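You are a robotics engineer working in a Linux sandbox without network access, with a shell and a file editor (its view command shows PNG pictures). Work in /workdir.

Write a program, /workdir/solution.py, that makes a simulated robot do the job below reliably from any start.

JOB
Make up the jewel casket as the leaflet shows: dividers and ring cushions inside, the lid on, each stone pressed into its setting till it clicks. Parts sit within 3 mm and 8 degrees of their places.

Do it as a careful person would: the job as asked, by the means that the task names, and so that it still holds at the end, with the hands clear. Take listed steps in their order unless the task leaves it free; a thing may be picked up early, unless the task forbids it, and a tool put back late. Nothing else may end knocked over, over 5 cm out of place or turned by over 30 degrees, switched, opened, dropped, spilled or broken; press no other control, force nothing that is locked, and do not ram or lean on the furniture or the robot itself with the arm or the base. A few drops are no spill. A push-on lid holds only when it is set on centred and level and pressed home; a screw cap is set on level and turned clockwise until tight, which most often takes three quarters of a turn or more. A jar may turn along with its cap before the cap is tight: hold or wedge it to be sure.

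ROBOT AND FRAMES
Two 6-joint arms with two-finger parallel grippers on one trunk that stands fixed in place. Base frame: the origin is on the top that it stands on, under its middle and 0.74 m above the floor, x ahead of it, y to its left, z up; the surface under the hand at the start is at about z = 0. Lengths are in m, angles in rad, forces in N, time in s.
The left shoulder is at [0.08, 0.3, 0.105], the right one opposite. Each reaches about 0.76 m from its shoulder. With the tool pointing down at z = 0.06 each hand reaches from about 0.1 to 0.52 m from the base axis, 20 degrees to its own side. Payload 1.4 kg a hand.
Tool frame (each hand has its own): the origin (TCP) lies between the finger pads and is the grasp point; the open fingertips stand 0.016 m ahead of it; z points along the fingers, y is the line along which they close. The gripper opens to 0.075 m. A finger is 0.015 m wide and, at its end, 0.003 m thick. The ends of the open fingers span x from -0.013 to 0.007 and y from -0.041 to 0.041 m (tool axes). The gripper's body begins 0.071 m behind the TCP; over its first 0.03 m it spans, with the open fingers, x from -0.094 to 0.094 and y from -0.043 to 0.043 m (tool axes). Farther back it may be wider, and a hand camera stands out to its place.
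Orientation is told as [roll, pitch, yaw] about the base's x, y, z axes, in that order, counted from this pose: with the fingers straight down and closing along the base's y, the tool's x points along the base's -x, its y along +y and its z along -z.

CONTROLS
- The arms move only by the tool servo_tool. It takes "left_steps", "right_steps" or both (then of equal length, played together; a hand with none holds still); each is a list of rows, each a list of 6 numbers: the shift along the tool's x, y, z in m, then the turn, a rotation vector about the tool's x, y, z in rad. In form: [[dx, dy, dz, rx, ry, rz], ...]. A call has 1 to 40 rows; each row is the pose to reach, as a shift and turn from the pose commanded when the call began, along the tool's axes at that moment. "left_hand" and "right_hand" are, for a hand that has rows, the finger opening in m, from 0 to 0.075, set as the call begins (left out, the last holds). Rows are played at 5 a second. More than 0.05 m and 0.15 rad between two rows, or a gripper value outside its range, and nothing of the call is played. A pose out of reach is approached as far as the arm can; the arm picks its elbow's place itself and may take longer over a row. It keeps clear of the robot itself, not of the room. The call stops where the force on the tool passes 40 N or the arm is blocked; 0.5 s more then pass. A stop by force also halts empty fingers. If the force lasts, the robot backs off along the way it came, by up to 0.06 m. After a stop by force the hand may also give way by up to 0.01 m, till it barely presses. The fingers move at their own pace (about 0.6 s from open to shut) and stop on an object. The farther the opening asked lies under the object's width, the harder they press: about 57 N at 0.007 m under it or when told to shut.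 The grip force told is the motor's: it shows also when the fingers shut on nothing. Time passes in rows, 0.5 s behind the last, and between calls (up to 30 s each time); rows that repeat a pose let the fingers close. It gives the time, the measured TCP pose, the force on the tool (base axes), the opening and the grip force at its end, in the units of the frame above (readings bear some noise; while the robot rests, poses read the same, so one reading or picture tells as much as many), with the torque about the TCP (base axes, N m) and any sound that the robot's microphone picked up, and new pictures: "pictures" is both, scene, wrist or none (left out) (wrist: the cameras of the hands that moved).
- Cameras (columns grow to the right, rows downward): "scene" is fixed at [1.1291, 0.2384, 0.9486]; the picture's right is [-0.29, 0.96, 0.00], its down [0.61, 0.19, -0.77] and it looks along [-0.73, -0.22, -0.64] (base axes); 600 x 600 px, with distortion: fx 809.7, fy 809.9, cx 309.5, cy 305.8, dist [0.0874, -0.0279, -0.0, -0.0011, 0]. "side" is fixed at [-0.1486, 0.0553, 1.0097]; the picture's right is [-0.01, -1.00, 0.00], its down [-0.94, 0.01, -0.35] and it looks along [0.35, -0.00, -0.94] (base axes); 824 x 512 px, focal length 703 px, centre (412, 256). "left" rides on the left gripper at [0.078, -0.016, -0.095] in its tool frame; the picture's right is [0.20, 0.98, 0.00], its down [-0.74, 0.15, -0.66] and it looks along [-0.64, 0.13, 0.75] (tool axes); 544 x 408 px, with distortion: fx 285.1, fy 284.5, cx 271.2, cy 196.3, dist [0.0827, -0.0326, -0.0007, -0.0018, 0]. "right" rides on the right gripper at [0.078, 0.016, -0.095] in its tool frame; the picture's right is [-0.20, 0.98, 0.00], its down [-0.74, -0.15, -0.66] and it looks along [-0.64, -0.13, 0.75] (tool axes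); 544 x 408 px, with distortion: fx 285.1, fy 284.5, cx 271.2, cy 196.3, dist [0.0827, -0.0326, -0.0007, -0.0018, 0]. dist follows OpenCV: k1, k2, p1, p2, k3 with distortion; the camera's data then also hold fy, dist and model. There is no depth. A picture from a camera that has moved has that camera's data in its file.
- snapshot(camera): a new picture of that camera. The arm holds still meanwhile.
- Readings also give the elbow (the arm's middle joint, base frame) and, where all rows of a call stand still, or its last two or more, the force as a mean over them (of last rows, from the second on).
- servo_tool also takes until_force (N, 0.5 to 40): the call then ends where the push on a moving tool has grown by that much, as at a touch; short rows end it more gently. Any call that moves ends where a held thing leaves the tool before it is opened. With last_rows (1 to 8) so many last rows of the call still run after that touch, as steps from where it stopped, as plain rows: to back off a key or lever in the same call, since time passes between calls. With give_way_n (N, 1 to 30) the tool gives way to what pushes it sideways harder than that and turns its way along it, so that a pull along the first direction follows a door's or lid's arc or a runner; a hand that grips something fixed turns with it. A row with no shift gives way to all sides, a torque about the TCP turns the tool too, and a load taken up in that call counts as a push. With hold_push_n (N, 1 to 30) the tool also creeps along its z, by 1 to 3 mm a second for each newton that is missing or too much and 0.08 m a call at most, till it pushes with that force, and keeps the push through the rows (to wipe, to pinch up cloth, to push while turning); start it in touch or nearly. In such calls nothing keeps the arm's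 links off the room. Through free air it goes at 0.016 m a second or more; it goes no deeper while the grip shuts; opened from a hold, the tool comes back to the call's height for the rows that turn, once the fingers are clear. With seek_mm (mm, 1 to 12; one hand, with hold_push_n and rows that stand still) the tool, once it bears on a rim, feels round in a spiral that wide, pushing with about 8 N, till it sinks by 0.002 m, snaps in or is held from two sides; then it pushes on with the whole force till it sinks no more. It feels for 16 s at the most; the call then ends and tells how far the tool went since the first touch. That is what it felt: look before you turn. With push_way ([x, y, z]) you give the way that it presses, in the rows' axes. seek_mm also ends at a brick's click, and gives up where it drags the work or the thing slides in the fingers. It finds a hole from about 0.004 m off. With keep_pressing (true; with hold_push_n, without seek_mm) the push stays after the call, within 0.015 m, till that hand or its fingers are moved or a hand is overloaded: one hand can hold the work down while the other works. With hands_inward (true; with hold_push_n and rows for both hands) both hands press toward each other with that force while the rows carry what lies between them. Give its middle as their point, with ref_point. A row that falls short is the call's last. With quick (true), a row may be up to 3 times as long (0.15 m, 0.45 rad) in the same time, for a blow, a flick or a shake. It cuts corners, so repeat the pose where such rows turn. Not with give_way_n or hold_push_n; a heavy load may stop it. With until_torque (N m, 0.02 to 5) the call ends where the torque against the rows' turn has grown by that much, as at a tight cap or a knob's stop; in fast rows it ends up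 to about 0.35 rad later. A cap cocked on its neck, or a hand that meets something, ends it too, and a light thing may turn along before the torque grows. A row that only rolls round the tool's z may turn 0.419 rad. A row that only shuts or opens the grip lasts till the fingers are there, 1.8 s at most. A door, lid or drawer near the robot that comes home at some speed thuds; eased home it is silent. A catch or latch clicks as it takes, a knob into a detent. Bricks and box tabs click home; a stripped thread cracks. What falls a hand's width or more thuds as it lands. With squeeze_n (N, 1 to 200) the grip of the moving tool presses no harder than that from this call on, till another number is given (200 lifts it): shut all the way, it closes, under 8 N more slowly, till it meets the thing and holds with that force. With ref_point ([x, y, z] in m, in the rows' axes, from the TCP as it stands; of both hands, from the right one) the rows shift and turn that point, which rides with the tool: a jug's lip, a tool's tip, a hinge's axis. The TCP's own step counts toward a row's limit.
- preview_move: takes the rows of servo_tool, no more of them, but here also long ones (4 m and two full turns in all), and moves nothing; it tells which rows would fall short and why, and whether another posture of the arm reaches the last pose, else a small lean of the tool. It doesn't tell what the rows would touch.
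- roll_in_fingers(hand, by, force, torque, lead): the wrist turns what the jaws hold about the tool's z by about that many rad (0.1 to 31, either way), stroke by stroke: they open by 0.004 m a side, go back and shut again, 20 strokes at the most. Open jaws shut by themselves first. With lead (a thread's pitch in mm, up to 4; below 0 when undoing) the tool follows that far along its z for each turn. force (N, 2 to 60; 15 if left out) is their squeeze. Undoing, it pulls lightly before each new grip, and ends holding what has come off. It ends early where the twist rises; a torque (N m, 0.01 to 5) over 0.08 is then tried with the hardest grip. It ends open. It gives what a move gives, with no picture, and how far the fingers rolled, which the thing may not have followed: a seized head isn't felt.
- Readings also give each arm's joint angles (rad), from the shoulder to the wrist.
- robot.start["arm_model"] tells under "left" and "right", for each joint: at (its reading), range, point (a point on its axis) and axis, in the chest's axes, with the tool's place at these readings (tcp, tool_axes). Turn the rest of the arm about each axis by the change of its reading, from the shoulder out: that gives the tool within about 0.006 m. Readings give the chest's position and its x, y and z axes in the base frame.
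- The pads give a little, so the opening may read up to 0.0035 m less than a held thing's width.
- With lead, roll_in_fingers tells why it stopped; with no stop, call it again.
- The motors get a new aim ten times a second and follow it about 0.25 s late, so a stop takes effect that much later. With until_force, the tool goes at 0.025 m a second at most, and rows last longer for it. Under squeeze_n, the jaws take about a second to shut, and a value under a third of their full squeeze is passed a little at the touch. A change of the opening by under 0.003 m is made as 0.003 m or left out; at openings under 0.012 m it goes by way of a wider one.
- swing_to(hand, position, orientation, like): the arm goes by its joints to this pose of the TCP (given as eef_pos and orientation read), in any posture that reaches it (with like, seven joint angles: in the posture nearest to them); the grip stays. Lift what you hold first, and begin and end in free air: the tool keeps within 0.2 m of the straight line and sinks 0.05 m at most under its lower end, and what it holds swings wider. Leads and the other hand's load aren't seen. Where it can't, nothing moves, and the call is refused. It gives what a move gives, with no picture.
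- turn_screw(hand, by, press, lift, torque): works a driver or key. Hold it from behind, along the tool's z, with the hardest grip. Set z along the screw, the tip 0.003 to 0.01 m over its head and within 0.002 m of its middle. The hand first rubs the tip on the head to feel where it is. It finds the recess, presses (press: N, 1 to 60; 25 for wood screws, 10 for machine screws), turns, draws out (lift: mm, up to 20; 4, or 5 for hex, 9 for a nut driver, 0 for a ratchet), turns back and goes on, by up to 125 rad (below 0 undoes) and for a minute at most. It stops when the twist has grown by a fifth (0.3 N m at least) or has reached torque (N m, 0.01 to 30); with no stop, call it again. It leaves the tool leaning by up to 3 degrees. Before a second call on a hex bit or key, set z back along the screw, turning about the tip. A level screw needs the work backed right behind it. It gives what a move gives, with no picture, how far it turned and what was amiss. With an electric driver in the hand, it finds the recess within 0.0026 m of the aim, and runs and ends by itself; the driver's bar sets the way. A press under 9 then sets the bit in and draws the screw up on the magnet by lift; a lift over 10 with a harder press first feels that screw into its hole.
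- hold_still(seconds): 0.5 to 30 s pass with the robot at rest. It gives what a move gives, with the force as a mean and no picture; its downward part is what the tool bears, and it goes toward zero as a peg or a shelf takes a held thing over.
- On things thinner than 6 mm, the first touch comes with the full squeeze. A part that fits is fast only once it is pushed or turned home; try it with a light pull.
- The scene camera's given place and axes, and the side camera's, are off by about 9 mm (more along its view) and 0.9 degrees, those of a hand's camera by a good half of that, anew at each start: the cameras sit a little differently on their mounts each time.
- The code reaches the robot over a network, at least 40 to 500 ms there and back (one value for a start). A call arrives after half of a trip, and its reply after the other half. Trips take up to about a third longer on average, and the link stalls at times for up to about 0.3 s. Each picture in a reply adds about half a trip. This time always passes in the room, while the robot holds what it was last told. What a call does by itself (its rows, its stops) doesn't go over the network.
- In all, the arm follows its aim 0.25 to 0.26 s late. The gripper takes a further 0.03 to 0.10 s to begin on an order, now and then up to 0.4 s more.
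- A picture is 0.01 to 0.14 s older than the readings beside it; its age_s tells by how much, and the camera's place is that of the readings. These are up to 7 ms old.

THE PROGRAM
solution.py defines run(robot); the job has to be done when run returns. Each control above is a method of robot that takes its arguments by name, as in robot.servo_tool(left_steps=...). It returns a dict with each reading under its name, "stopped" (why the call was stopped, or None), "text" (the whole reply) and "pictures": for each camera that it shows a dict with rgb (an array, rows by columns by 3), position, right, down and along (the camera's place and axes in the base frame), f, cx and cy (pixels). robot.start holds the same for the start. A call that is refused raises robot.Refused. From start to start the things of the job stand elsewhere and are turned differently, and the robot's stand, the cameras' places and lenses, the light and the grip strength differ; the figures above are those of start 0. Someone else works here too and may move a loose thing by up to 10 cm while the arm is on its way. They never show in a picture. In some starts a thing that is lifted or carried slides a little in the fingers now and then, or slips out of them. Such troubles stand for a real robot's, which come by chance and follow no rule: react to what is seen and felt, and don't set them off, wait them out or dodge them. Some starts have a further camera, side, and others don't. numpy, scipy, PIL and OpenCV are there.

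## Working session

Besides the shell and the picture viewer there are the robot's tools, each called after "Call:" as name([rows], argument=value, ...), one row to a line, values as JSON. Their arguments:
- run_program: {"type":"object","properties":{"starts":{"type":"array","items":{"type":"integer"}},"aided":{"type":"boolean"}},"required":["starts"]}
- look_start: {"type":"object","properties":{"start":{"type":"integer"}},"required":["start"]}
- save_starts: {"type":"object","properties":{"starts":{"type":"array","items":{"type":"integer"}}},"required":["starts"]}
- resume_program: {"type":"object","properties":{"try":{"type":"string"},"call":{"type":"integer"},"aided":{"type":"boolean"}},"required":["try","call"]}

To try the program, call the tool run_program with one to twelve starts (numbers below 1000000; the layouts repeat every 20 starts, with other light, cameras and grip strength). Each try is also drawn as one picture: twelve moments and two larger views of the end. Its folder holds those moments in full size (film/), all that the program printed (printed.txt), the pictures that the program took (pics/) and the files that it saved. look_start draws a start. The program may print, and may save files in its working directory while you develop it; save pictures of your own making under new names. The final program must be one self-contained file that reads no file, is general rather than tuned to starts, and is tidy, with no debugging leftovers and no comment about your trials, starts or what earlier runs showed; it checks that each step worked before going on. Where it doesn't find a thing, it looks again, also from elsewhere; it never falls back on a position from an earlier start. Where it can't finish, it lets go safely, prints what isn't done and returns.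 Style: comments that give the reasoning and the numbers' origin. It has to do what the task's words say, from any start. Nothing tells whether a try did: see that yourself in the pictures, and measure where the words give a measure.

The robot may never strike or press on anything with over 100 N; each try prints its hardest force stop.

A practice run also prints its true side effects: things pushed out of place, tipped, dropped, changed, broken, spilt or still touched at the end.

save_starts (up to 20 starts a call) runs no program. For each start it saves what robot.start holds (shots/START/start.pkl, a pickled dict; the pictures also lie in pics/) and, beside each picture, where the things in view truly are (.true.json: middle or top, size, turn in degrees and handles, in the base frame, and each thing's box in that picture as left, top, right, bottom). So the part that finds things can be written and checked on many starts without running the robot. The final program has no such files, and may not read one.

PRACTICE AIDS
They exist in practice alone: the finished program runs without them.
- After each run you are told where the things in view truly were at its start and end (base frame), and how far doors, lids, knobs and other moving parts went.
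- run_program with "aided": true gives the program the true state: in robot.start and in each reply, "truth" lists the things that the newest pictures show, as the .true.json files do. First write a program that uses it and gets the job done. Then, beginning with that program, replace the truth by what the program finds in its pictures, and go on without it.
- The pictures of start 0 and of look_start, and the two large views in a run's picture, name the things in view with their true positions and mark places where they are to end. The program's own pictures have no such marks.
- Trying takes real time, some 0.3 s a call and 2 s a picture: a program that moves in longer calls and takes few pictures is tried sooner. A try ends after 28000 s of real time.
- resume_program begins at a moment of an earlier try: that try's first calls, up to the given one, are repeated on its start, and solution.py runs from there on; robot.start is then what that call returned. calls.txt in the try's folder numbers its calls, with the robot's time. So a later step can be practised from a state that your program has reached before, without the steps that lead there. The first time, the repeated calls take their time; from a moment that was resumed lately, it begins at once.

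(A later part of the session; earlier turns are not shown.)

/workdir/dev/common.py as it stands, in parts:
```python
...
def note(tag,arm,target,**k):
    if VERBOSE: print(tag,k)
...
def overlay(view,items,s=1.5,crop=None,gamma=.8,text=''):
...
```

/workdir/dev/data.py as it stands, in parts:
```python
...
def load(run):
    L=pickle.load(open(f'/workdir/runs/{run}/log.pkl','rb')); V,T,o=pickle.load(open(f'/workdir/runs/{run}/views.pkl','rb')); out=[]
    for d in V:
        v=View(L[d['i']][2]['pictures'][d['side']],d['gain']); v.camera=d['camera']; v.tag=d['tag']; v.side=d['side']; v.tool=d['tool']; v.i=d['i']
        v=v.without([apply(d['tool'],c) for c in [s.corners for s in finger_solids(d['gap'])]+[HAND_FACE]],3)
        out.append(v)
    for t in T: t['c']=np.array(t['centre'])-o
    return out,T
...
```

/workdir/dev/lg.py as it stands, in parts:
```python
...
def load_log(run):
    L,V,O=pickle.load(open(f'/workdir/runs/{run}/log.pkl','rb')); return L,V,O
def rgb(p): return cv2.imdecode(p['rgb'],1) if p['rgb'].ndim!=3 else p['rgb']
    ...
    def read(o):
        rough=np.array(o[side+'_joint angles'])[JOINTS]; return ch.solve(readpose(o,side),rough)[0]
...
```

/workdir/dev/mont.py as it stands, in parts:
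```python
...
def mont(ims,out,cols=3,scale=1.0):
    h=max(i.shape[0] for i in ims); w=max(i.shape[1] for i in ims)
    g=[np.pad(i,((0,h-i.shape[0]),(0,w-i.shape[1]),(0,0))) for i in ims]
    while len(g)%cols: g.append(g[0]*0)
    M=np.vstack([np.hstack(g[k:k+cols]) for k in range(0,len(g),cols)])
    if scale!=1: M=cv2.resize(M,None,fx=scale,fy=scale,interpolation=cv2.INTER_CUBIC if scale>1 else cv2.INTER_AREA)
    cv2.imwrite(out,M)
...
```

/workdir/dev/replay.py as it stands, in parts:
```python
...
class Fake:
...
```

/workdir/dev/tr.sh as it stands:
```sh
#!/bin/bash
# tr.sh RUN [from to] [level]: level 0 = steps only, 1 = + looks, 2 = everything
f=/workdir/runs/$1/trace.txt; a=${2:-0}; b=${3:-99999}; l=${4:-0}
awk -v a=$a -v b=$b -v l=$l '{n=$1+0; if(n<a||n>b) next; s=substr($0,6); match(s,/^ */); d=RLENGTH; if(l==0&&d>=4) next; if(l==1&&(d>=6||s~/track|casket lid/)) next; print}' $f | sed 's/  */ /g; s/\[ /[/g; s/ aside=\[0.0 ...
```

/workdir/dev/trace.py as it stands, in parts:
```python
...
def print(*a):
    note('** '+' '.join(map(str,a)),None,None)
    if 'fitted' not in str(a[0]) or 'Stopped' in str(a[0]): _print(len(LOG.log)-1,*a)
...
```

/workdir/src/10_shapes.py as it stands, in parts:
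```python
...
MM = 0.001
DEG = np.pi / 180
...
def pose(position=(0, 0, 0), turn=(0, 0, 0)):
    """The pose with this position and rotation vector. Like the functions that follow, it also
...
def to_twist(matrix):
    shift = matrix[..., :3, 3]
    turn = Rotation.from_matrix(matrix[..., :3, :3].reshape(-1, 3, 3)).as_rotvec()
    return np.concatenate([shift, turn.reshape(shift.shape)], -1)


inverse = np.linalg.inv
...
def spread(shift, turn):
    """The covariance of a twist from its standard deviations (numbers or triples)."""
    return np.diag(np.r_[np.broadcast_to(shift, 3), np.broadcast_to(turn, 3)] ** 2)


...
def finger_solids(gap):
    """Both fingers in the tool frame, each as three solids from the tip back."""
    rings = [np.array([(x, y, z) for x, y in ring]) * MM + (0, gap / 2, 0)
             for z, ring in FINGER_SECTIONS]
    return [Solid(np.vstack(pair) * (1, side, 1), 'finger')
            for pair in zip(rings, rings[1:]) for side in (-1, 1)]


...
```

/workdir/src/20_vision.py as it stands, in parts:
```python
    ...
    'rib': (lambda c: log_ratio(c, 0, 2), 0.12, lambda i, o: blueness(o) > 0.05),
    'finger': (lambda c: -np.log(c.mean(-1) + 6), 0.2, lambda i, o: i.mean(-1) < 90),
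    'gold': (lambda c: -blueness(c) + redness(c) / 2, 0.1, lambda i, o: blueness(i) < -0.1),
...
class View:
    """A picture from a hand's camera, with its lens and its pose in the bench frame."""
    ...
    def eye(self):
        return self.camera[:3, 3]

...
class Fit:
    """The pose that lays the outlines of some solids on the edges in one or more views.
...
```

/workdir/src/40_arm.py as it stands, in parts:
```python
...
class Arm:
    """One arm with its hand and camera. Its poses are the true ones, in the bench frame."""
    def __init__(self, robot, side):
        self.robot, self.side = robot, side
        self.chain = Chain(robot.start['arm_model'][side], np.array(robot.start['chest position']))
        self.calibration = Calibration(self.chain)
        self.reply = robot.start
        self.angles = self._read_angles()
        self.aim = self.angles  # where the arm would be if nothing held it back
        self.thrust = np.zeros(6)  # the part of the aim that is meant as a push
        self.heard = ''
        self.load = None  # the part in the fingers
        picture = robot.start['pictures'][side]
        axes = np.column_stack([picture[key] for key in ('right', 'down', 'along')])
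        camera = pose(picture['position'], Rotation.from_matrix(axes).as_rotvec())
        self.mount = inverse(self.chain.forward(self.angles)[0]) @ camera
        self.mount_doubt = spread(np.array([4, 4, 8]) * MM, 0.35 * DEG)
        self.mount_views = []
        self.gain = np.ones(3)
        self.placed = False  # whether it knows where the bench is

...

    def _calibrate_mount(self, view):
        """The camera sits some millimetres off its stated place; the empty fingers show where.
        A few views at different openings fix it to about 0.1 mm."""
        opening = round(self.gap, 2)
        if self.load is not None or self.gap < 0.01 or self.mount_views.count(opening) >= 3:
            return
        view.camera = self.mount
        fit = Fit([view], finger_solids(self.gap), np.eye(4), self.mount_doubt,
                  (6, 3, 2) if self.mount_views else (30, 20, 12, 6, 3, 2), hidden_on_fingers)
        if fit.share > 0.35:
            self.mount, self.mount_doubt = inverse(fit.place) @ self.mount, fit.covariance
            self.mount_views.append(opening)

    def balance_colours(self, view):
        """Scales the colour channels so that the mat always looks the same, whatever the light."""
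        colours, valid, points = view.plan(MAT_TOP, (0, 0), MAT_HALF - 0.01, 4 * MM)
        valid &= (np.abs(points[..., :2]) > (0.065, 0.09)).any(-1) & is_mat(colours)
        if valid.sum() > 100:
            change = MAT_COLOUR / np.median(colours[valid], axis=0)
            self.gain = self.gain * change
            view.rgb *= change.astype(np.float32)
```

View /workdir/tmp/m.png

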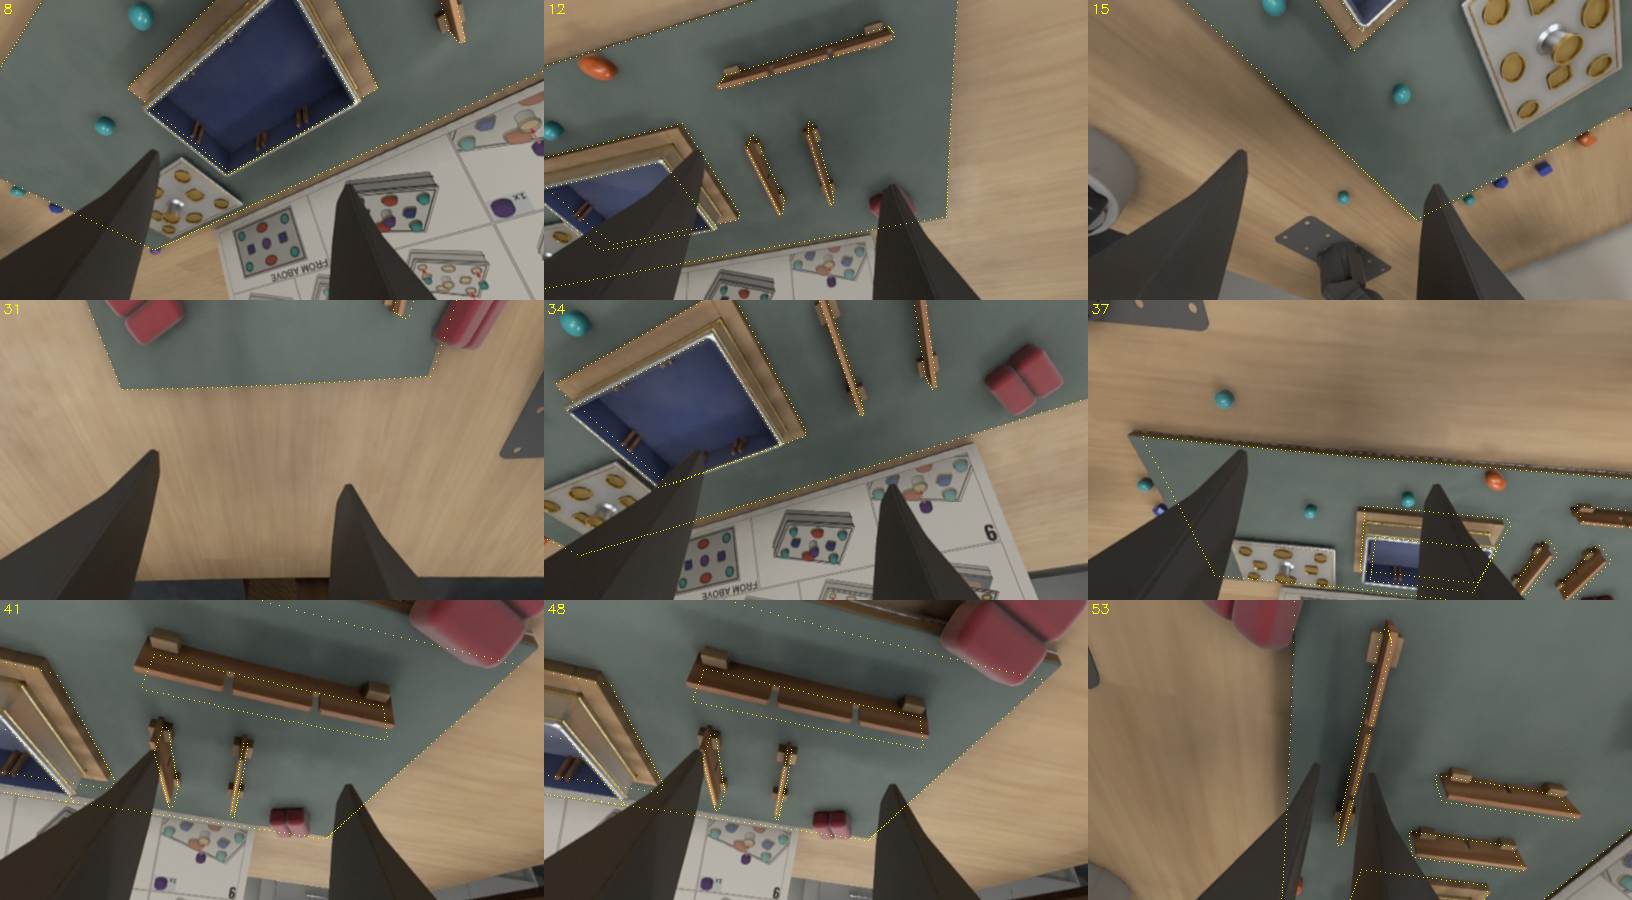

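```bash
cd /workdir; cat > tmp/r2.py <<'E'
import sys; sys.path.insert(0,'/workdir/dev')
from replay import *
np.set_printoptions(precision=1,floatmode='fixed')
ims=[]
for run in ['012_start%d'%k for k in range(6)]:
    L,V,O=load_log(run); R=Fake(L)
    for h in ('left','right'):
        a=Arm(R,h); M0=a.mount; out=[]; n=0
        for i,(nm,k,o,_) in enumerate(L):
            if nm=='snapshot' and k['camera']==h and not(i in V and any(p[2] is not None for p in V[i]['parts'])):
                gap=L[i-1][2][h+'_finger_gap']
                if gap<.01 or sum(abs(g-gap)<.005 for g in out)>=2: continue
                out.append(gap); v=View(dict(o['pictures'][h],rgb=rgb(o['pictures'][h])),np.ones(3)); v.camera=M0
                f=Fit([v],finger_solids(gap),np.eye(4),a.mount_doubt,(30,20,12,6,3,2),hidden_on_fingers); M=inverse(f.place)@M0
                if len(out)<=4: print(run,h,i,'gap %.0f'%(gap*1e3),(M[:3,3]-M0[:3,3])*1e3,to_twist(M@inverse(M0))[3:]/DEG,'n',f.count,'share %.2f q %.2f'%(f.share,f.quality),'sd',np.sqrt(np.diag(f.covariance))[:3]*1e3)
                if run=='012_start4' and h=='left' and len(ims)<3: v.camera=M; ims.append(overlay(v,[(finger_solids(gap),np.eye(4))],1.3,(60,120,480,408),gamma=.6,text=i))
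mont(ims,'tmp/m.png',3)
E
python3 tmp/r2.py
```

```text
012_start0 left 7 gap 75 [-5.9 -1.9  2.5] [-0.4 -0.0  0.4] n 165 share 0.95 q 0.77 sd [0.1 0.1 0.2]
012_start0 left 22 gap 75 [-6.0 -2.0  2.6] [-0.5 -0.0  0.4] n 157 share 0.91 q 0.75 sd [0.1 0.1 0.2]
012_start0 left 53 gap 19 [ 1.1 -5.0 -9.0] [-0.1 -0.1 -0.1] n 73 share 0.50 q 0.40 sd [1.0 0.4 1.7]
012_start0 left 130 gap 19 [-5.9 -2.3  2.0] [-0.3  0.1  0.1] n 153 share 0.91 q 0.76 sd [0.3 0.1 0.6]
012_start0 right 3 gap 75 [ 7.5  1.8 -3.1] [ 0.1  0.1 -0.2] n 132 share 0.84 q 0.70 sd [0.1 0.1 0.2]
012_start0 right 11 gap 75 [ 7.3  1.9 -3.3] [ 0.2  0.2 -0.1] n 136 share 0.86 q 0.72 sd [0.1 0.1 0.2]
012_start0 right 589 gap 52 [ 7.5  1.7 -2.9] [ 0.2  0.1 -0.2] n 135 share 0.83 q 0.68 sd [0.2 0.1 0.3]
012_start0 right 771 gap 55 [ 15.3   0.9 -14.4] [ 0.2  0.0 -0.3] n 40 share 0.27 q 0.20 sd [0.5 0.2 0.7]
012_start1 left 8 gap 75 [-11.3   1.1   2.0] [-0.2 -0.2  0.2] n 160 share 0.89 q 0.75 sd [0.1 0.1 0.1]
012_start1 left 38 gap 75 [-11.5   1.0   2.1] [-0.2 -0.2  0.2] n 150 share 0.84 q 0.70 sd [0.1 0.1 0.1]
012_start1 right 3 gap 75 [-3.7  1.4  8.8] [ 0.1 -0.2 -0.3] n 146 share 0.82 q 0.70 sd [0.1 0.1 0.2]
012_start1 right 13 gap 75 [-3.8  1.4  8.6] [ 0.1 -0.1 -0.3] n 151 share 0.84 q 0.72 sd [0.1 0.1 0.1]
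012_start1 right 49 gap 19 [-4.5  1.1  9.1] [-0.1  0.2 -0.2] n 130 share 0.74 q 0.61 sd [0.3 0.1 0.6]
012_start2 left 8 gap 75 [  4.7   2.1 -10.5] [-0.4 -0.2  0.1] n 145 share 0.93 q 0.81 sd [0.1 0.1 0.2]
012_start2 left 23 gap 75 [  4.5   1.9 -10.6] [-0.4 -0.1  0.0] n 135 share 0.87 q 0.75 sd [0.1 0.1 0.2]
012_start2 left 46 gap 19 [  5.0   1.8 -11.3] [-0.3 -0.1 -0.0] n 95 share 0.65 q 0.55 sd [0.6 0.2 1.1]
012_start2 left 121 gap 19 [  3.9   1.6 -10.3] [-0.3 -0.0 -0.2] n 136 share 0.91 q 0.78 sd [0.4 0.1 0.7]
012_start2 right 3 gap 75 [ 9.9  1.1 -4.1] [-0.1 -0.1  0.0] n 122 share 0.79 q 0.67 sd [0.1 0.1 0.2]
012_start2 right 12 gap 75 [10.0  1.5 -4.0] [ 0.0 -0.1  0.1] n 137 share 0.89 q 0.73 sd [0.1 0.1 0.2]
012_start3 left 8 gap 75 [-2.1 -2.0  5.1] [-0.2 -0.5  0.3] n 159 share 0.92 q 0.75 sd [0.1 0.1 0.2]
012_start3 left 13 gap 75 [-2.0 -2.1  5.1] [-0.3 -0.5  0.3] n 149 share 0.87 q 0.71 sd [0.1 0.1 0.2]
012_start3 left 46 gap 19 [-2.5 -2.3  4.5] [-0.1 -0.2  0.0] n 127 share 0.76 q 0.64 sd [0.4 0.1 0.7]
012_start3 left 124 gap 19 [-2.3 -2.3  4.5] [-0.1 -0.3  0.0] n 153 share 0.91 q 0.79 sd [0.3 0.1 0.6]
012_start3 right 3 gap 75 [ 2.5  3.6 -7.2] [ 0.1  0.0 -0.2] n 134 share 0.84 q 0.71 sd [0.1 0.1 0.2]
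012_start3 right 21 gap 75 [ 2.5  3.6 -7.2] [ 0.1 -0.0 -0.2] n 152 share 0.96 q 0.82 sd [0.1 0.1 0.2]
012_start3 right 384 gap 55 [ 2.7  3.8 -7.7] [ 0.2  0.1 -0.2] n 106 share 0.65 q 0.54 sd [0.2 0.1 0.4]
012_start3 right 401 gap 52 [ 2.0  3.8 -7.0] [ 0.1  0.1 -0.1] n 75 share 0.47 q 0.35 sd [0.2 0.1 0.4]
012_start4 left 8 gap 75 [4.7 2.7 1.1] [ 0.3 -0.1 -0.5] n 73 share 0.45 q 0.35 sd [0.3 0.2 0.4]
012_start4 left 12 gap 75 [-4.0  9.0 11.4] [ 0.8  0.3 -0.3] n 93 share 0.51 q 0.37 sd [0.2 0.1 0.3]
012_start4 left 53 gap 19 [-4.7  8.8 14.9] [-0.0  0.0 -0.2] n 148 share 0.75 q 0.58 sd [0.3 0.1 0.5]
012_start4 left 75 gap 19 [  9.4   6.8 -12.0] [ 0.9  0.1 -0.1] n 79 share 0.49 q 0.42 sd [0.6 0.1 1.2]
012_start4 right 3 gap 75 [ 3.6 -1.2 -7.0] [ 0.3 -0.2 -0.4] n 125 share 0.79 q 0.64 sd [0.1 0.1 0.2]
012_start4 right 20 gap 75 [ 3.6 -1.2 -6.8] [ 0.4 -0.2 -0.4] n 151 share 0.95 q 0.81 sd [0.1 0.1 0.2]
012_start5 left 11 gap 75 [-0.3 -0.8  1.5] [ 0.1 -0.2  0.1] n 160 share 0.96 q 0.81 sd [0.1 0.1 0.2]
012_start5 left 16 gap 75 [-0.3 -0.4  1.4] [ 0.2 -0.2  0.2] n 144 share 0.86 q 0.73 sd [0.1 0.1 0.2]
012_start5 left 225 gap 19 [-0.0 -1.1  0.9] [ 0.2 -0.2 -0.2] n 151 share 0.93 q 0.80 sd [0.3 0.1 0.6]
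012_start5 left 288 gap 18 [ 14.1  -7.0 -20.1] [ 0.2 -0.1 -0.6] n 38 share 0.29 q 0.25 sd [1.4 0.4 2.3]
012_start5 right 3 gap 75 [ 1.3  2.8 -3.1] [-0.2 -0.0  0.1] n 146 share 0.90 q 0.78 sd [0.1 0.1 0.2]
012_start5 right 6 gap 75 [ 1.4  2.7 -3.1] [-0.3 -0.1  0.0] n 139 share 0.86 q 0.72 sd [0.1 0.1 0.2]
012_start5 right 76 gap 19 [ 1.0  2.9 -3.0] [-0.3  0.1  0.2] n 125 share 0.80 q 0.66 sd [0.4 0.1 0.7]
012_start5 right 152 gap 19 [ 1.5  3.2 -3.4] [-0.2 -0.1  0.3] n 145 share 0.92 q 0.79 sd [0.4 0.1 0.7]
```

View /workdir/tmp/m.png

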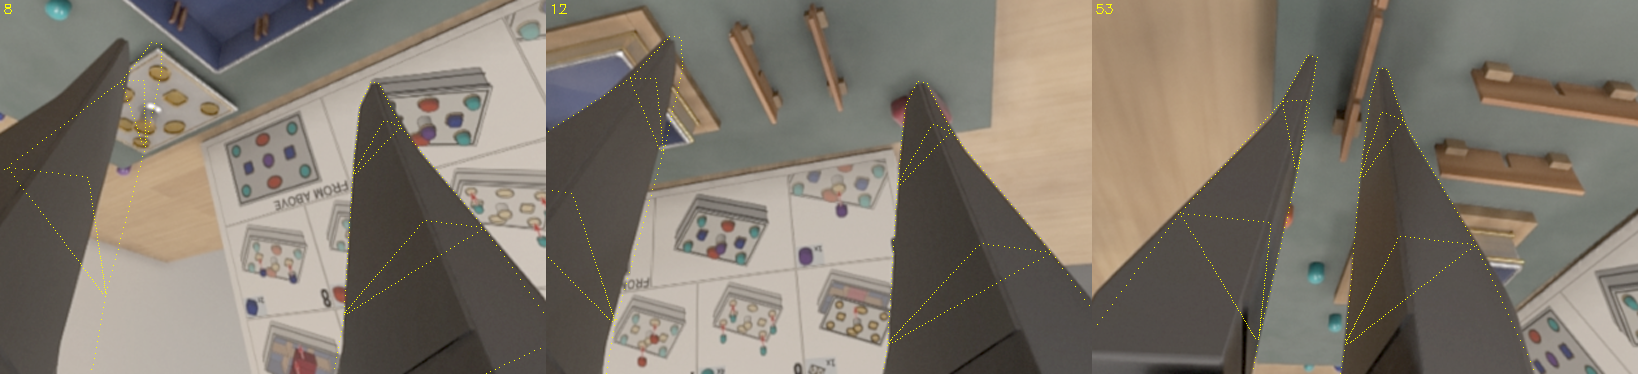

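```bash
cd /workdir; dev/tr.sh 012_start2 262 365 1 ; echo;  dev/tr.sh 012_start3 255 372 1 | grep -v ' pick '; echo; dev/tr.sh 012_start5 225 300 1 | grep -v ' pick '; for k in 0 1 2 3 4 5; do grep -h '!!' runs/012_start$k/trace.txt | cut -c1-170; done
```

```text
 263 done est[-0.6 22.1 27.3] y-0 t0 true[-1 22 27] y0 t0
 263 ** short divider: fitted
 263 take kind=cushion at=[-38.8 332.4 9.8]
 263 pick l d[49.7 -310.5 26.6] r[-0.2 0.5 -90.3] at[11 22 82] est[-38.8 332.4 9.8] y0 t0 true[-49 323 18] y162 t40 score=3.83 lean=0 gap=55.0
 268 locate kind=cushion planes=[34] up=133 tilted=49 tilt=20
 268 pick l d[13.8 10.5 9.2] r[-12.7 16.4 6.1] at[-40 333 70] est[-48.6 320.2 16.1] y-180 t20 true[-49 323 18] y162 t40 score=3.9 lean=0 gap=55.0
 273 locate kind=cushion planes=[34, 32] up=290 tilted=83 tilt=40
 273 pick l d[-6.1 -10.6 1.9] r[20.0 -73.1 -153.9] at[-54 322 62] est[-49.6 322.6 17.7] y164 t40 true[-49 323 18] y162 t40 score=3.83 lean=0 gap=55.0
 279 locate kind=cushion planes=[34, 32, 36] up=363 tilted=100 tilt=39
 279 pick l d[-2.7 0.7 2.0] r[-1.1 -3.3 2.8] at[-49 333 62] est[-49.1 322.9 17.5] y163 t39 true[-49 323 18] y162 t40 score=3.94 lean=0 gap=55.0
 288 closed l d[-0.8 -0.8 -0.9] r[-0.1 0.3 -0.1] at[-47 332 29] gap=33.9 width=39.0
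 289 set down l d[-85.8 52.0 10.8] r[-29.3 29.0 50.6] at[-46 332 47] tilt=0
 291 !! stopped=stopped in row 9 (left hand): the held thing left the tool; the commanded pose is now the measured one heard=None
 291 ** cushion: the left arm was stopped in row 9 (left hand): the held thing left the tool; the commanded pose is now the measured one
 295 take kind=cushion at=[151.6 302.5 9.8]
 295 pick l d[-122.9 -13.7 56.0] r[-4.1 0.8 -64.9] at[29 289 111] est[151.6 302.5 9.8] y0 t0 true[135 312 18] y87 t36 score=2.73 lean=0 gap=46.0
 299 locate kind=cushion planes=[36] up=209 tilted=48 tilt=36
 299 pick l d[13.3 -9.2 6.2] r[-22.5 -18.9 -95.7] at[150 302 69] est[134.3 310.9 16.9] y87 t36 true[135 312 18] y87 t36 score=0.38 lean=30 gap=55.0
 304 locate kind=cushion planes=[36, 35] up=366 tilted=69 tilt=36
 304 pick l d[-3.3 -0.5 1.0] r[0.1 0.4 0.3] at[134 311 63] est[134.7 311.3 17.1] y87 t36 true[135 312 18] y87 t36 score=0.5 lean=30 gap=55.0
 311 closed l d[-0.9 -0.4 0.7] r[-0.1 -0.2 -0.1] at[136 311 33] gap=33.9 width=39.0
 312 set down l d[104.3 30.9 17.4] r[-0.3 35.8 -3.0] at[136 311 52] tilt=0
 317 new kind=cushion at=[2.0 297.7 21.8]
 317 in hand planes=20 cost=58
 317 hold est[38.7 279.9 52.2] y90 t1 true[39 280 52] y91 t1 slid=[-2.1 0.1 1.3 0.3 -11.5 0.6]
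 327 take kind=cushion at=[52.8 280.2 21.8]
 327 pick l d[-19.7 1.4 12.2] r[-0.3 -29.9 0.7] at[33 282 80] est[52.8 280.2 21.8] y89 t0 true[43 279 32] y86 t28 score=3.89 lean=0 gap=55.0
 332 locate kind=cushion planes=[36] up=336 tilted=308 tilt=58
 332 locate kind=cushion planes=[36] up=336 tilted=308 tilt=58
 332 pick l d[26.2 -12.3 15.5] r[17.0 -15.0 99.7] at[53 280 83] est[27.0 292.0 21.8] y89 t0 true[6 299 22] y128 t0 score=3.16 lean=0 gap=55.0
 337 locate kind=cushion planes=[36] up=401 tilted=374 tilt=54
 337 locate kind=cushion planes=[36] up=401 tilted=374 tilt=54
 337 pick l d[-7.4 3.8 16.3] r[30.3 -41.3 95.2] at[26 292 82] est[28.2 290.4 21.8] y89 t0 true[43 279 32] y86 t28 score=-0.73 lean=26 gap=55.0
 342 locate kind=cushion planes=[34] up=414 tilted=408 tilt=29
 342 locate kind=cushion planes=[34] up=414 tilted=408 tilt=29
 342 pick l d[-5.4 -36.7 15.9] r[13.5 -16.9 79.5] at[22 256 83] est[27.2 292.6 21.8] y89 t0 true[6 299 22] y128 t0 score=3.23 lean=0 gap=55.0
 347 locate kind=cushion planes=[35] up=397 tilted=364 tilt=54
 347 locate kind=cushion planes=[35] up=397 tilted=364 tilt=54
 347 pick l d[6.4 -0.5 17.7] r[-2.2 15.4 104.6] at[27 293 83] est[27.7 290.5 21.8] y89 t0 true[43 279 32] y86 t28 score=-0.84 lean=31 gap=55.0
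 352 locate kind=cushion planes=[35] up=491 tilted=442 tilt=46
 352 locate kind=cushion planes=[35] up=491 tilted=442 tilt=46
 352 pick l d[3.6 -0.4 17.3] r[9.7 -18.9 60.2] at[30 291 85] est[26.2 291.3 21.8] y89 t0 true[6 299 22] y128 t0 score=3.07 lean=0 gap=55.0
 357 locate kind=cushion planes=[36] up=404 tilted=384 tilt=55
 357 locate kind=cushion planes=[36] up=404 tilted=384 tilt=55
 357 pick l d[-3.2 -0.6 16.0] r[17.1 -14.8 99.6] at[25 290 84] est[28.2 290.7 21.8] y89 t0 true[43 279 32] y86 t28 score=2.99 lean=0 gap=55.0
 362 locate kind=cushion planes=[35] up=388 tilted=357 tilt=46
 362 locate kind=cushion planes=[35] up=388 tilted=357 tilt=46
 362 ** cushion: no sure grip was found
 365 take kind=cushion at=[2.0 297.7 21.8]
 365 pick l d[32.1 -11.1 48.3] r[4.9 23.3 107.3] at[27 292 113] est[2.0 297.7 21.8] y0 t0 true[6 299 22] y128 t0 score=-0.77 lean=36 gap=52.00000000000001

 260 closed l d[-0.2 -0.5 -2.5] r[0.1 0.3 -0.1] at[123 270 35] gap=33.8 width=39.0
 261 set down l d[102.8 9.8 15.4] r[0.5 0.6 68.1] at[122 270 52] tilt=0
 266 in hand planes=27 cost=58
 266 hold est[21.2 260.5 54.1] y70 t1 true[21 261 56] y-110 t1 slid=[-1.9 0.1 1.6 -4.3 -2.8 -4.3]
 277 take kind=cushion at=[18.3 258.8 21.8]
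 282 locate kind=cushion planes=[36] up=6 tilted=20 tilt=0
 287 locate kind=cushion planes=[36, 32] up=16 tilted=30 tilt=0
 296 closed l d[0.3 -0.0 -1.0] r[0.0 0.1 0.3] at[19 259 37] gap=33.8 width=39.0
 297 set down l d[-1.4 -1.5 17.5] r[0.1 0.4 0.4] at[18 259 54] tilt=0
 302 in hand planes=28 cost=74
 302 hold est[21.0 259.0 54.1] y70 t1 true[21 259 54] y-110 t1 slid=[-1.6 -0.1 2.8 -4.0 -0.8 -2.0]
 313 take kind=cushion at=[18.8 261.3 21.8]
 318 locate kind=cushion planes=[36] up=3 tilted=17 tilt=0
 323 locate kind=cushion planes=[36, 33] up=20 tilted=34 tilt=0
 332 closed l d[0.0 0.7 -1.1] r[0.1 0.2 0.2] at[19 262 36] gap=33.8 width=39.0
 333 put l d[39.1 261.9 -2.3] r[0.1 0.5 -19.5] at[18 262 53] seat=0
 338 in hand planes=22 cost=68
 338 hold est[-20.7 0.7 86.0] y90 t0 true[-19 1 87] y-90 t0 slid=[-3.2 -0.1 1.7 -4.1 -4.0 -4.9]
 341 in hand planes=25 cost=64
 341 hold est[-23.8 -1.2 68.2] y90 t1 true[-25 -1 71] y-95 t5 slid=[-1.0 0.1 1.1 -2.0 -1.0 4.9]
 353 in l d[-0.1 -0.1 13.0] r[-0.1 0.0 0.1] at[-24 2 58]
 370 top excess=14.1
 370 ** cushion: its top is 14 mm off

 225 locate kind=short divider tilt=0.1 n=134 share=0.86 q=0.8
 232 closed l d[-0.1 -0.5 0.5] r[-0.2 -0.1 -0.0] at[22 190 35] gap=2.3 width=3.0
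 233 put l d[33.3 168.3 13.1] r[0.0 -0.0 -179.8] at[21 190 51] seat=1
 239 in hand n=45 share=0.87 q=0.77
 239 hold est[0.1 20.6 87.4] y-0 t0 true[1 21 88] y180 t0 slid=[0.9 -0.1 -1.2 0.2 0.3 -0.0]
 242 in hand n=44 share=0.85 q=0.77
 242 hold est[-1.2 21.7 67.3] y-0 t0 true[-1 22 67] y180 t0 slid=[0.9 -0.2 -1.1 0.2 0.4 -0.0]
 261 in l d[0.7 0.1 -0.3] r[-0.0 -0.2 0.0] at[-13 22 38]
 274 top excess=-8.6
 274 ** short divider: its top is -9 mm off
 279 take kind=short divider at=[-0.2 22.0 27.3]
 288 locate kind=short divider tilt=0.2 n=89 share=0.56 q=0.48
 296 closed l d[0.4 0.1 -0.7] r[0.1 0.1 -0.1] at[-12 21 38] gap=2.0 width=3.0
 297 put l d[-0.3 0.0 16.8] r[0.4 -0.2 0.2] at[-12 22 55] seat=1
 291 !! stopped=stopped in row 9 (left hand): the held thing left the tool; the commanded pose is now the measured one heard=None
```

```bash
cd /workdir; python3 - <<'E'
def sub(f,a,b,n=1):
    s=open(f).read(); assert s.count(a)>=1,(f,a); open(f,'w').write(s.replace(a,b) if n==0 else s.replace(a,b,n))
A='src/40_arm.py'
s=open(A).read(); i=s.index('    def _calibrate_mount'); j=s.index('    def balance_colours')
open(A,'w').write(s[:i]+'''    def _calibrate_mount(self, view):
        """The camera sits up to 2 cm off its stated place; the empty fingers show where. That is
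        too far for one search, so the first fit starts from all round. A few more views, at
        other openings, then fix the place to about 0.1 mm."""
        opening = round(self.gap, 2)
        if self.load is not None or self.gap < 0.015 or self.mount_views.count(opening) >= 2:
            return
        view.camera = self.mount

        def fit_from(guess, reaches):
            return Fit([view], finger_solids(self.gap), guess, self.mount_doubt, reaches,
                       hidden_on_fingers)

        guess = np.eye(4)
        if not self.mount_views:
            shifts = np.array(list(itertools.product((-8, 0, 8), (-6, 0, 6), (-13, 0, 13)))) * MM
            guess = max((fit_from(pose(shift), (20, 10, 4)) for shift in shifts),
                        key=lambda fit: fit.quality).place
        fit = fit_from(guess, (5, 3, 2, 2))
        note('    mount', None, None, side=self.side, share=round(fit.share, 2), at=(inverse(fit.place) @ self.mount)[:3, 3] * 1e3)  #D
        if fit.share > 0.65:
            self.mount, self.mount_doubt = inverse(fit.place) @ self.mount, fit.covariance
            self.mount_views.append(opening)

'''+s[j:])
sub('src/20_vision.py',"lambda i, o: i.mean(-1) < 90)","lambda i, o: i.mean(-1) < 130)")
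sub(A,"spread(np.array([4, 4, 8]) * MM, 0.35 * DEG)","spread(np.array([6, 5, 9]) * MM, 0.35 * DEG)")
E
cat > tmp/r3.py <<'E'
import sys,time; sys.path.insert(0,'/workdir/dev')
from replay import *
import common
np.set_printoptions(precision=1,floatmode='fixed')
out=[]
common.note=lambda t,a,b,**k: out.append('%.2f %s'%(k['share'],k['at']))
class R: pass
for n in range(20):
    r=R(); r.start=pickle.load(open(f'shots/{n}/start.pkl','rb')); out.clear(); t=time.time()
    for h in('left','right'):
        a=Arm(r,h); a._calibrate_mount(View(r.start['pictures'][h],np.ones(3)))
        if n<6:
            L=load_log('012_start%d'%n)[0]; p=[l[2]['pictures'][h] for l in L if l[0]=='snapshot' and l[1]['camera']==h][0]
            a=Arm(r,h); a._calibrate_mount(View(dict(p,rgb=rgb(p)),np.ones(3)))
    print(n,' | '.join(out),'%.1fs'%(time.time()-t))
E
python3 tmp/r3.py
```

```text
0 0.94 [ 71.9 -17.5 -91.9] | 0.95 [ 72.0 -17.3 -91.8] | 0.91 [ 84.5  17.1 -99.1] | 0.85 [ 84.8  17.3 -98.7] 4.3s
1 0.92 [ 66.8 -14.6 -92.2] | 0.91 [ 66.8 -14.3 -92.3] | 0.86 [ 74.1  15.8 -86.3] | 0.82 [ 74.0  16.2 -86.2] 3.6s
2 0.96 [  82.7  -15.3 -105.0] | 0.94 [  82.9  -15.0 -104.9] | 0.92 [ 88.1  18.2 -99.3] | 0.79 [ 88.3  17.8 -99.3] 2.6s
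3 0.91 [ 75.8 -18.5 -89.1] | 0.91 [ 75.8 -18.6 -89.0] | 0.94 [  81.0   19.9 -102.2] | 0.82 [  81.0   19.9 -102.2] 2.2s
4 0.93 [ 72.9  -8.1 -80.1] | 0.90 [ 73.0  -7.9 -80.1] | 0.97 [  82.1   15.2 -101.7] | 0.78 [  82.1   15.2 -101.9] 2.0s
5 0.89 [ 77.5 -16.2 -93.1] | 0.96 [ 77.5 -16.0 -93.3] | 0.91 [ 78.8  18.3 -98.2] | 0.91 [ 78.7  18.1 -98.4] 2.1s
6 0.87 [  79.6  -20.3 -101.3] | 0.90 [ 76.6  22.1 -94.1] 1.1s
7 0.73 [ 79.7 -19.7 -98.2] | 0.87 [  85.2   21.2 -104.9] 0.9s
8 0.96 [  77.5  -12.7 -100.1] | 0.93 [ 81.1  15.5 -98.5] 0.9s
9 0.90 [ 75.6 -21.0 -97.9] | 0.91 [ 77.6  16.1 -96.9] 1.0s
10 0.89 [ 77.4 -17.6 -92.9] | 0.90 [ 78.9  11.5 -90.8] 1.0s
11 0.74 [ 69.5 -18.5 -95.8] | 0.99 [ 83.7  11.8 -97.6] 0.9s
12 0.98 [ 80.8 -12.8 -93.0] | 0.94 [ 82.1  19.9 -96.0] 0.9s
13 0.94 [  78.8  -15.2 -103.5] | 0.92 [ 77.1  17.9 -90.0] 1.0s
14 0.90 [ 78.7 -18.5 -96.2] | 0.92 [ 80.3  18.2 -84.1] 0.9s
15 0.96 [ 76.9  -8.8 -98.6] | 0.91 [ 76.2  16.0 -90.7] 1.0s
16 0.97 [ 78.5 -13.1 -99.5] | 0.84 [  82.0   18.0 -100.9] 1.1s
17 0.96 [ 67.8 -11.3 -88.0] | 0.91 [ 73.9  15.8 -87.3] 1.1s
18 0.96 [ 81.5 -17.2 -91.5] | 0.91 [ 86.1  16.5 -96.4] 0.9s
19 0.95 [ 75.9 -13.3 -99.2] | 0.92 [ 78.7  17.2 -92.8] 0.9s
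```

```bash
cd /workdir && wc -l src/* && cat dev/build.sh
```

```text
   250 src/10_shapes.py
   297 src/20_vision.py
   139 src/25_blobs.py
   166 src/30_model.py
   296 src/40_arm.py
   347 src/50_parts.py
   262 src/60_bench.py
   172 src/70_planner.py
   275 src/80_job.py
  2204 total
#!/bin/bash
# usage: build.sh [dev tail file]; none -> final
cd /workdir
if [ -z "$1" ]; then cat src/[0-9]*.py | grep -v '  #D$' > solution.py; else cat src/[0-9]*.py dev/trace.py dev/$1.py > solution.py; fi
python3 -m py_compile solution.py && wc -l solution.py
```

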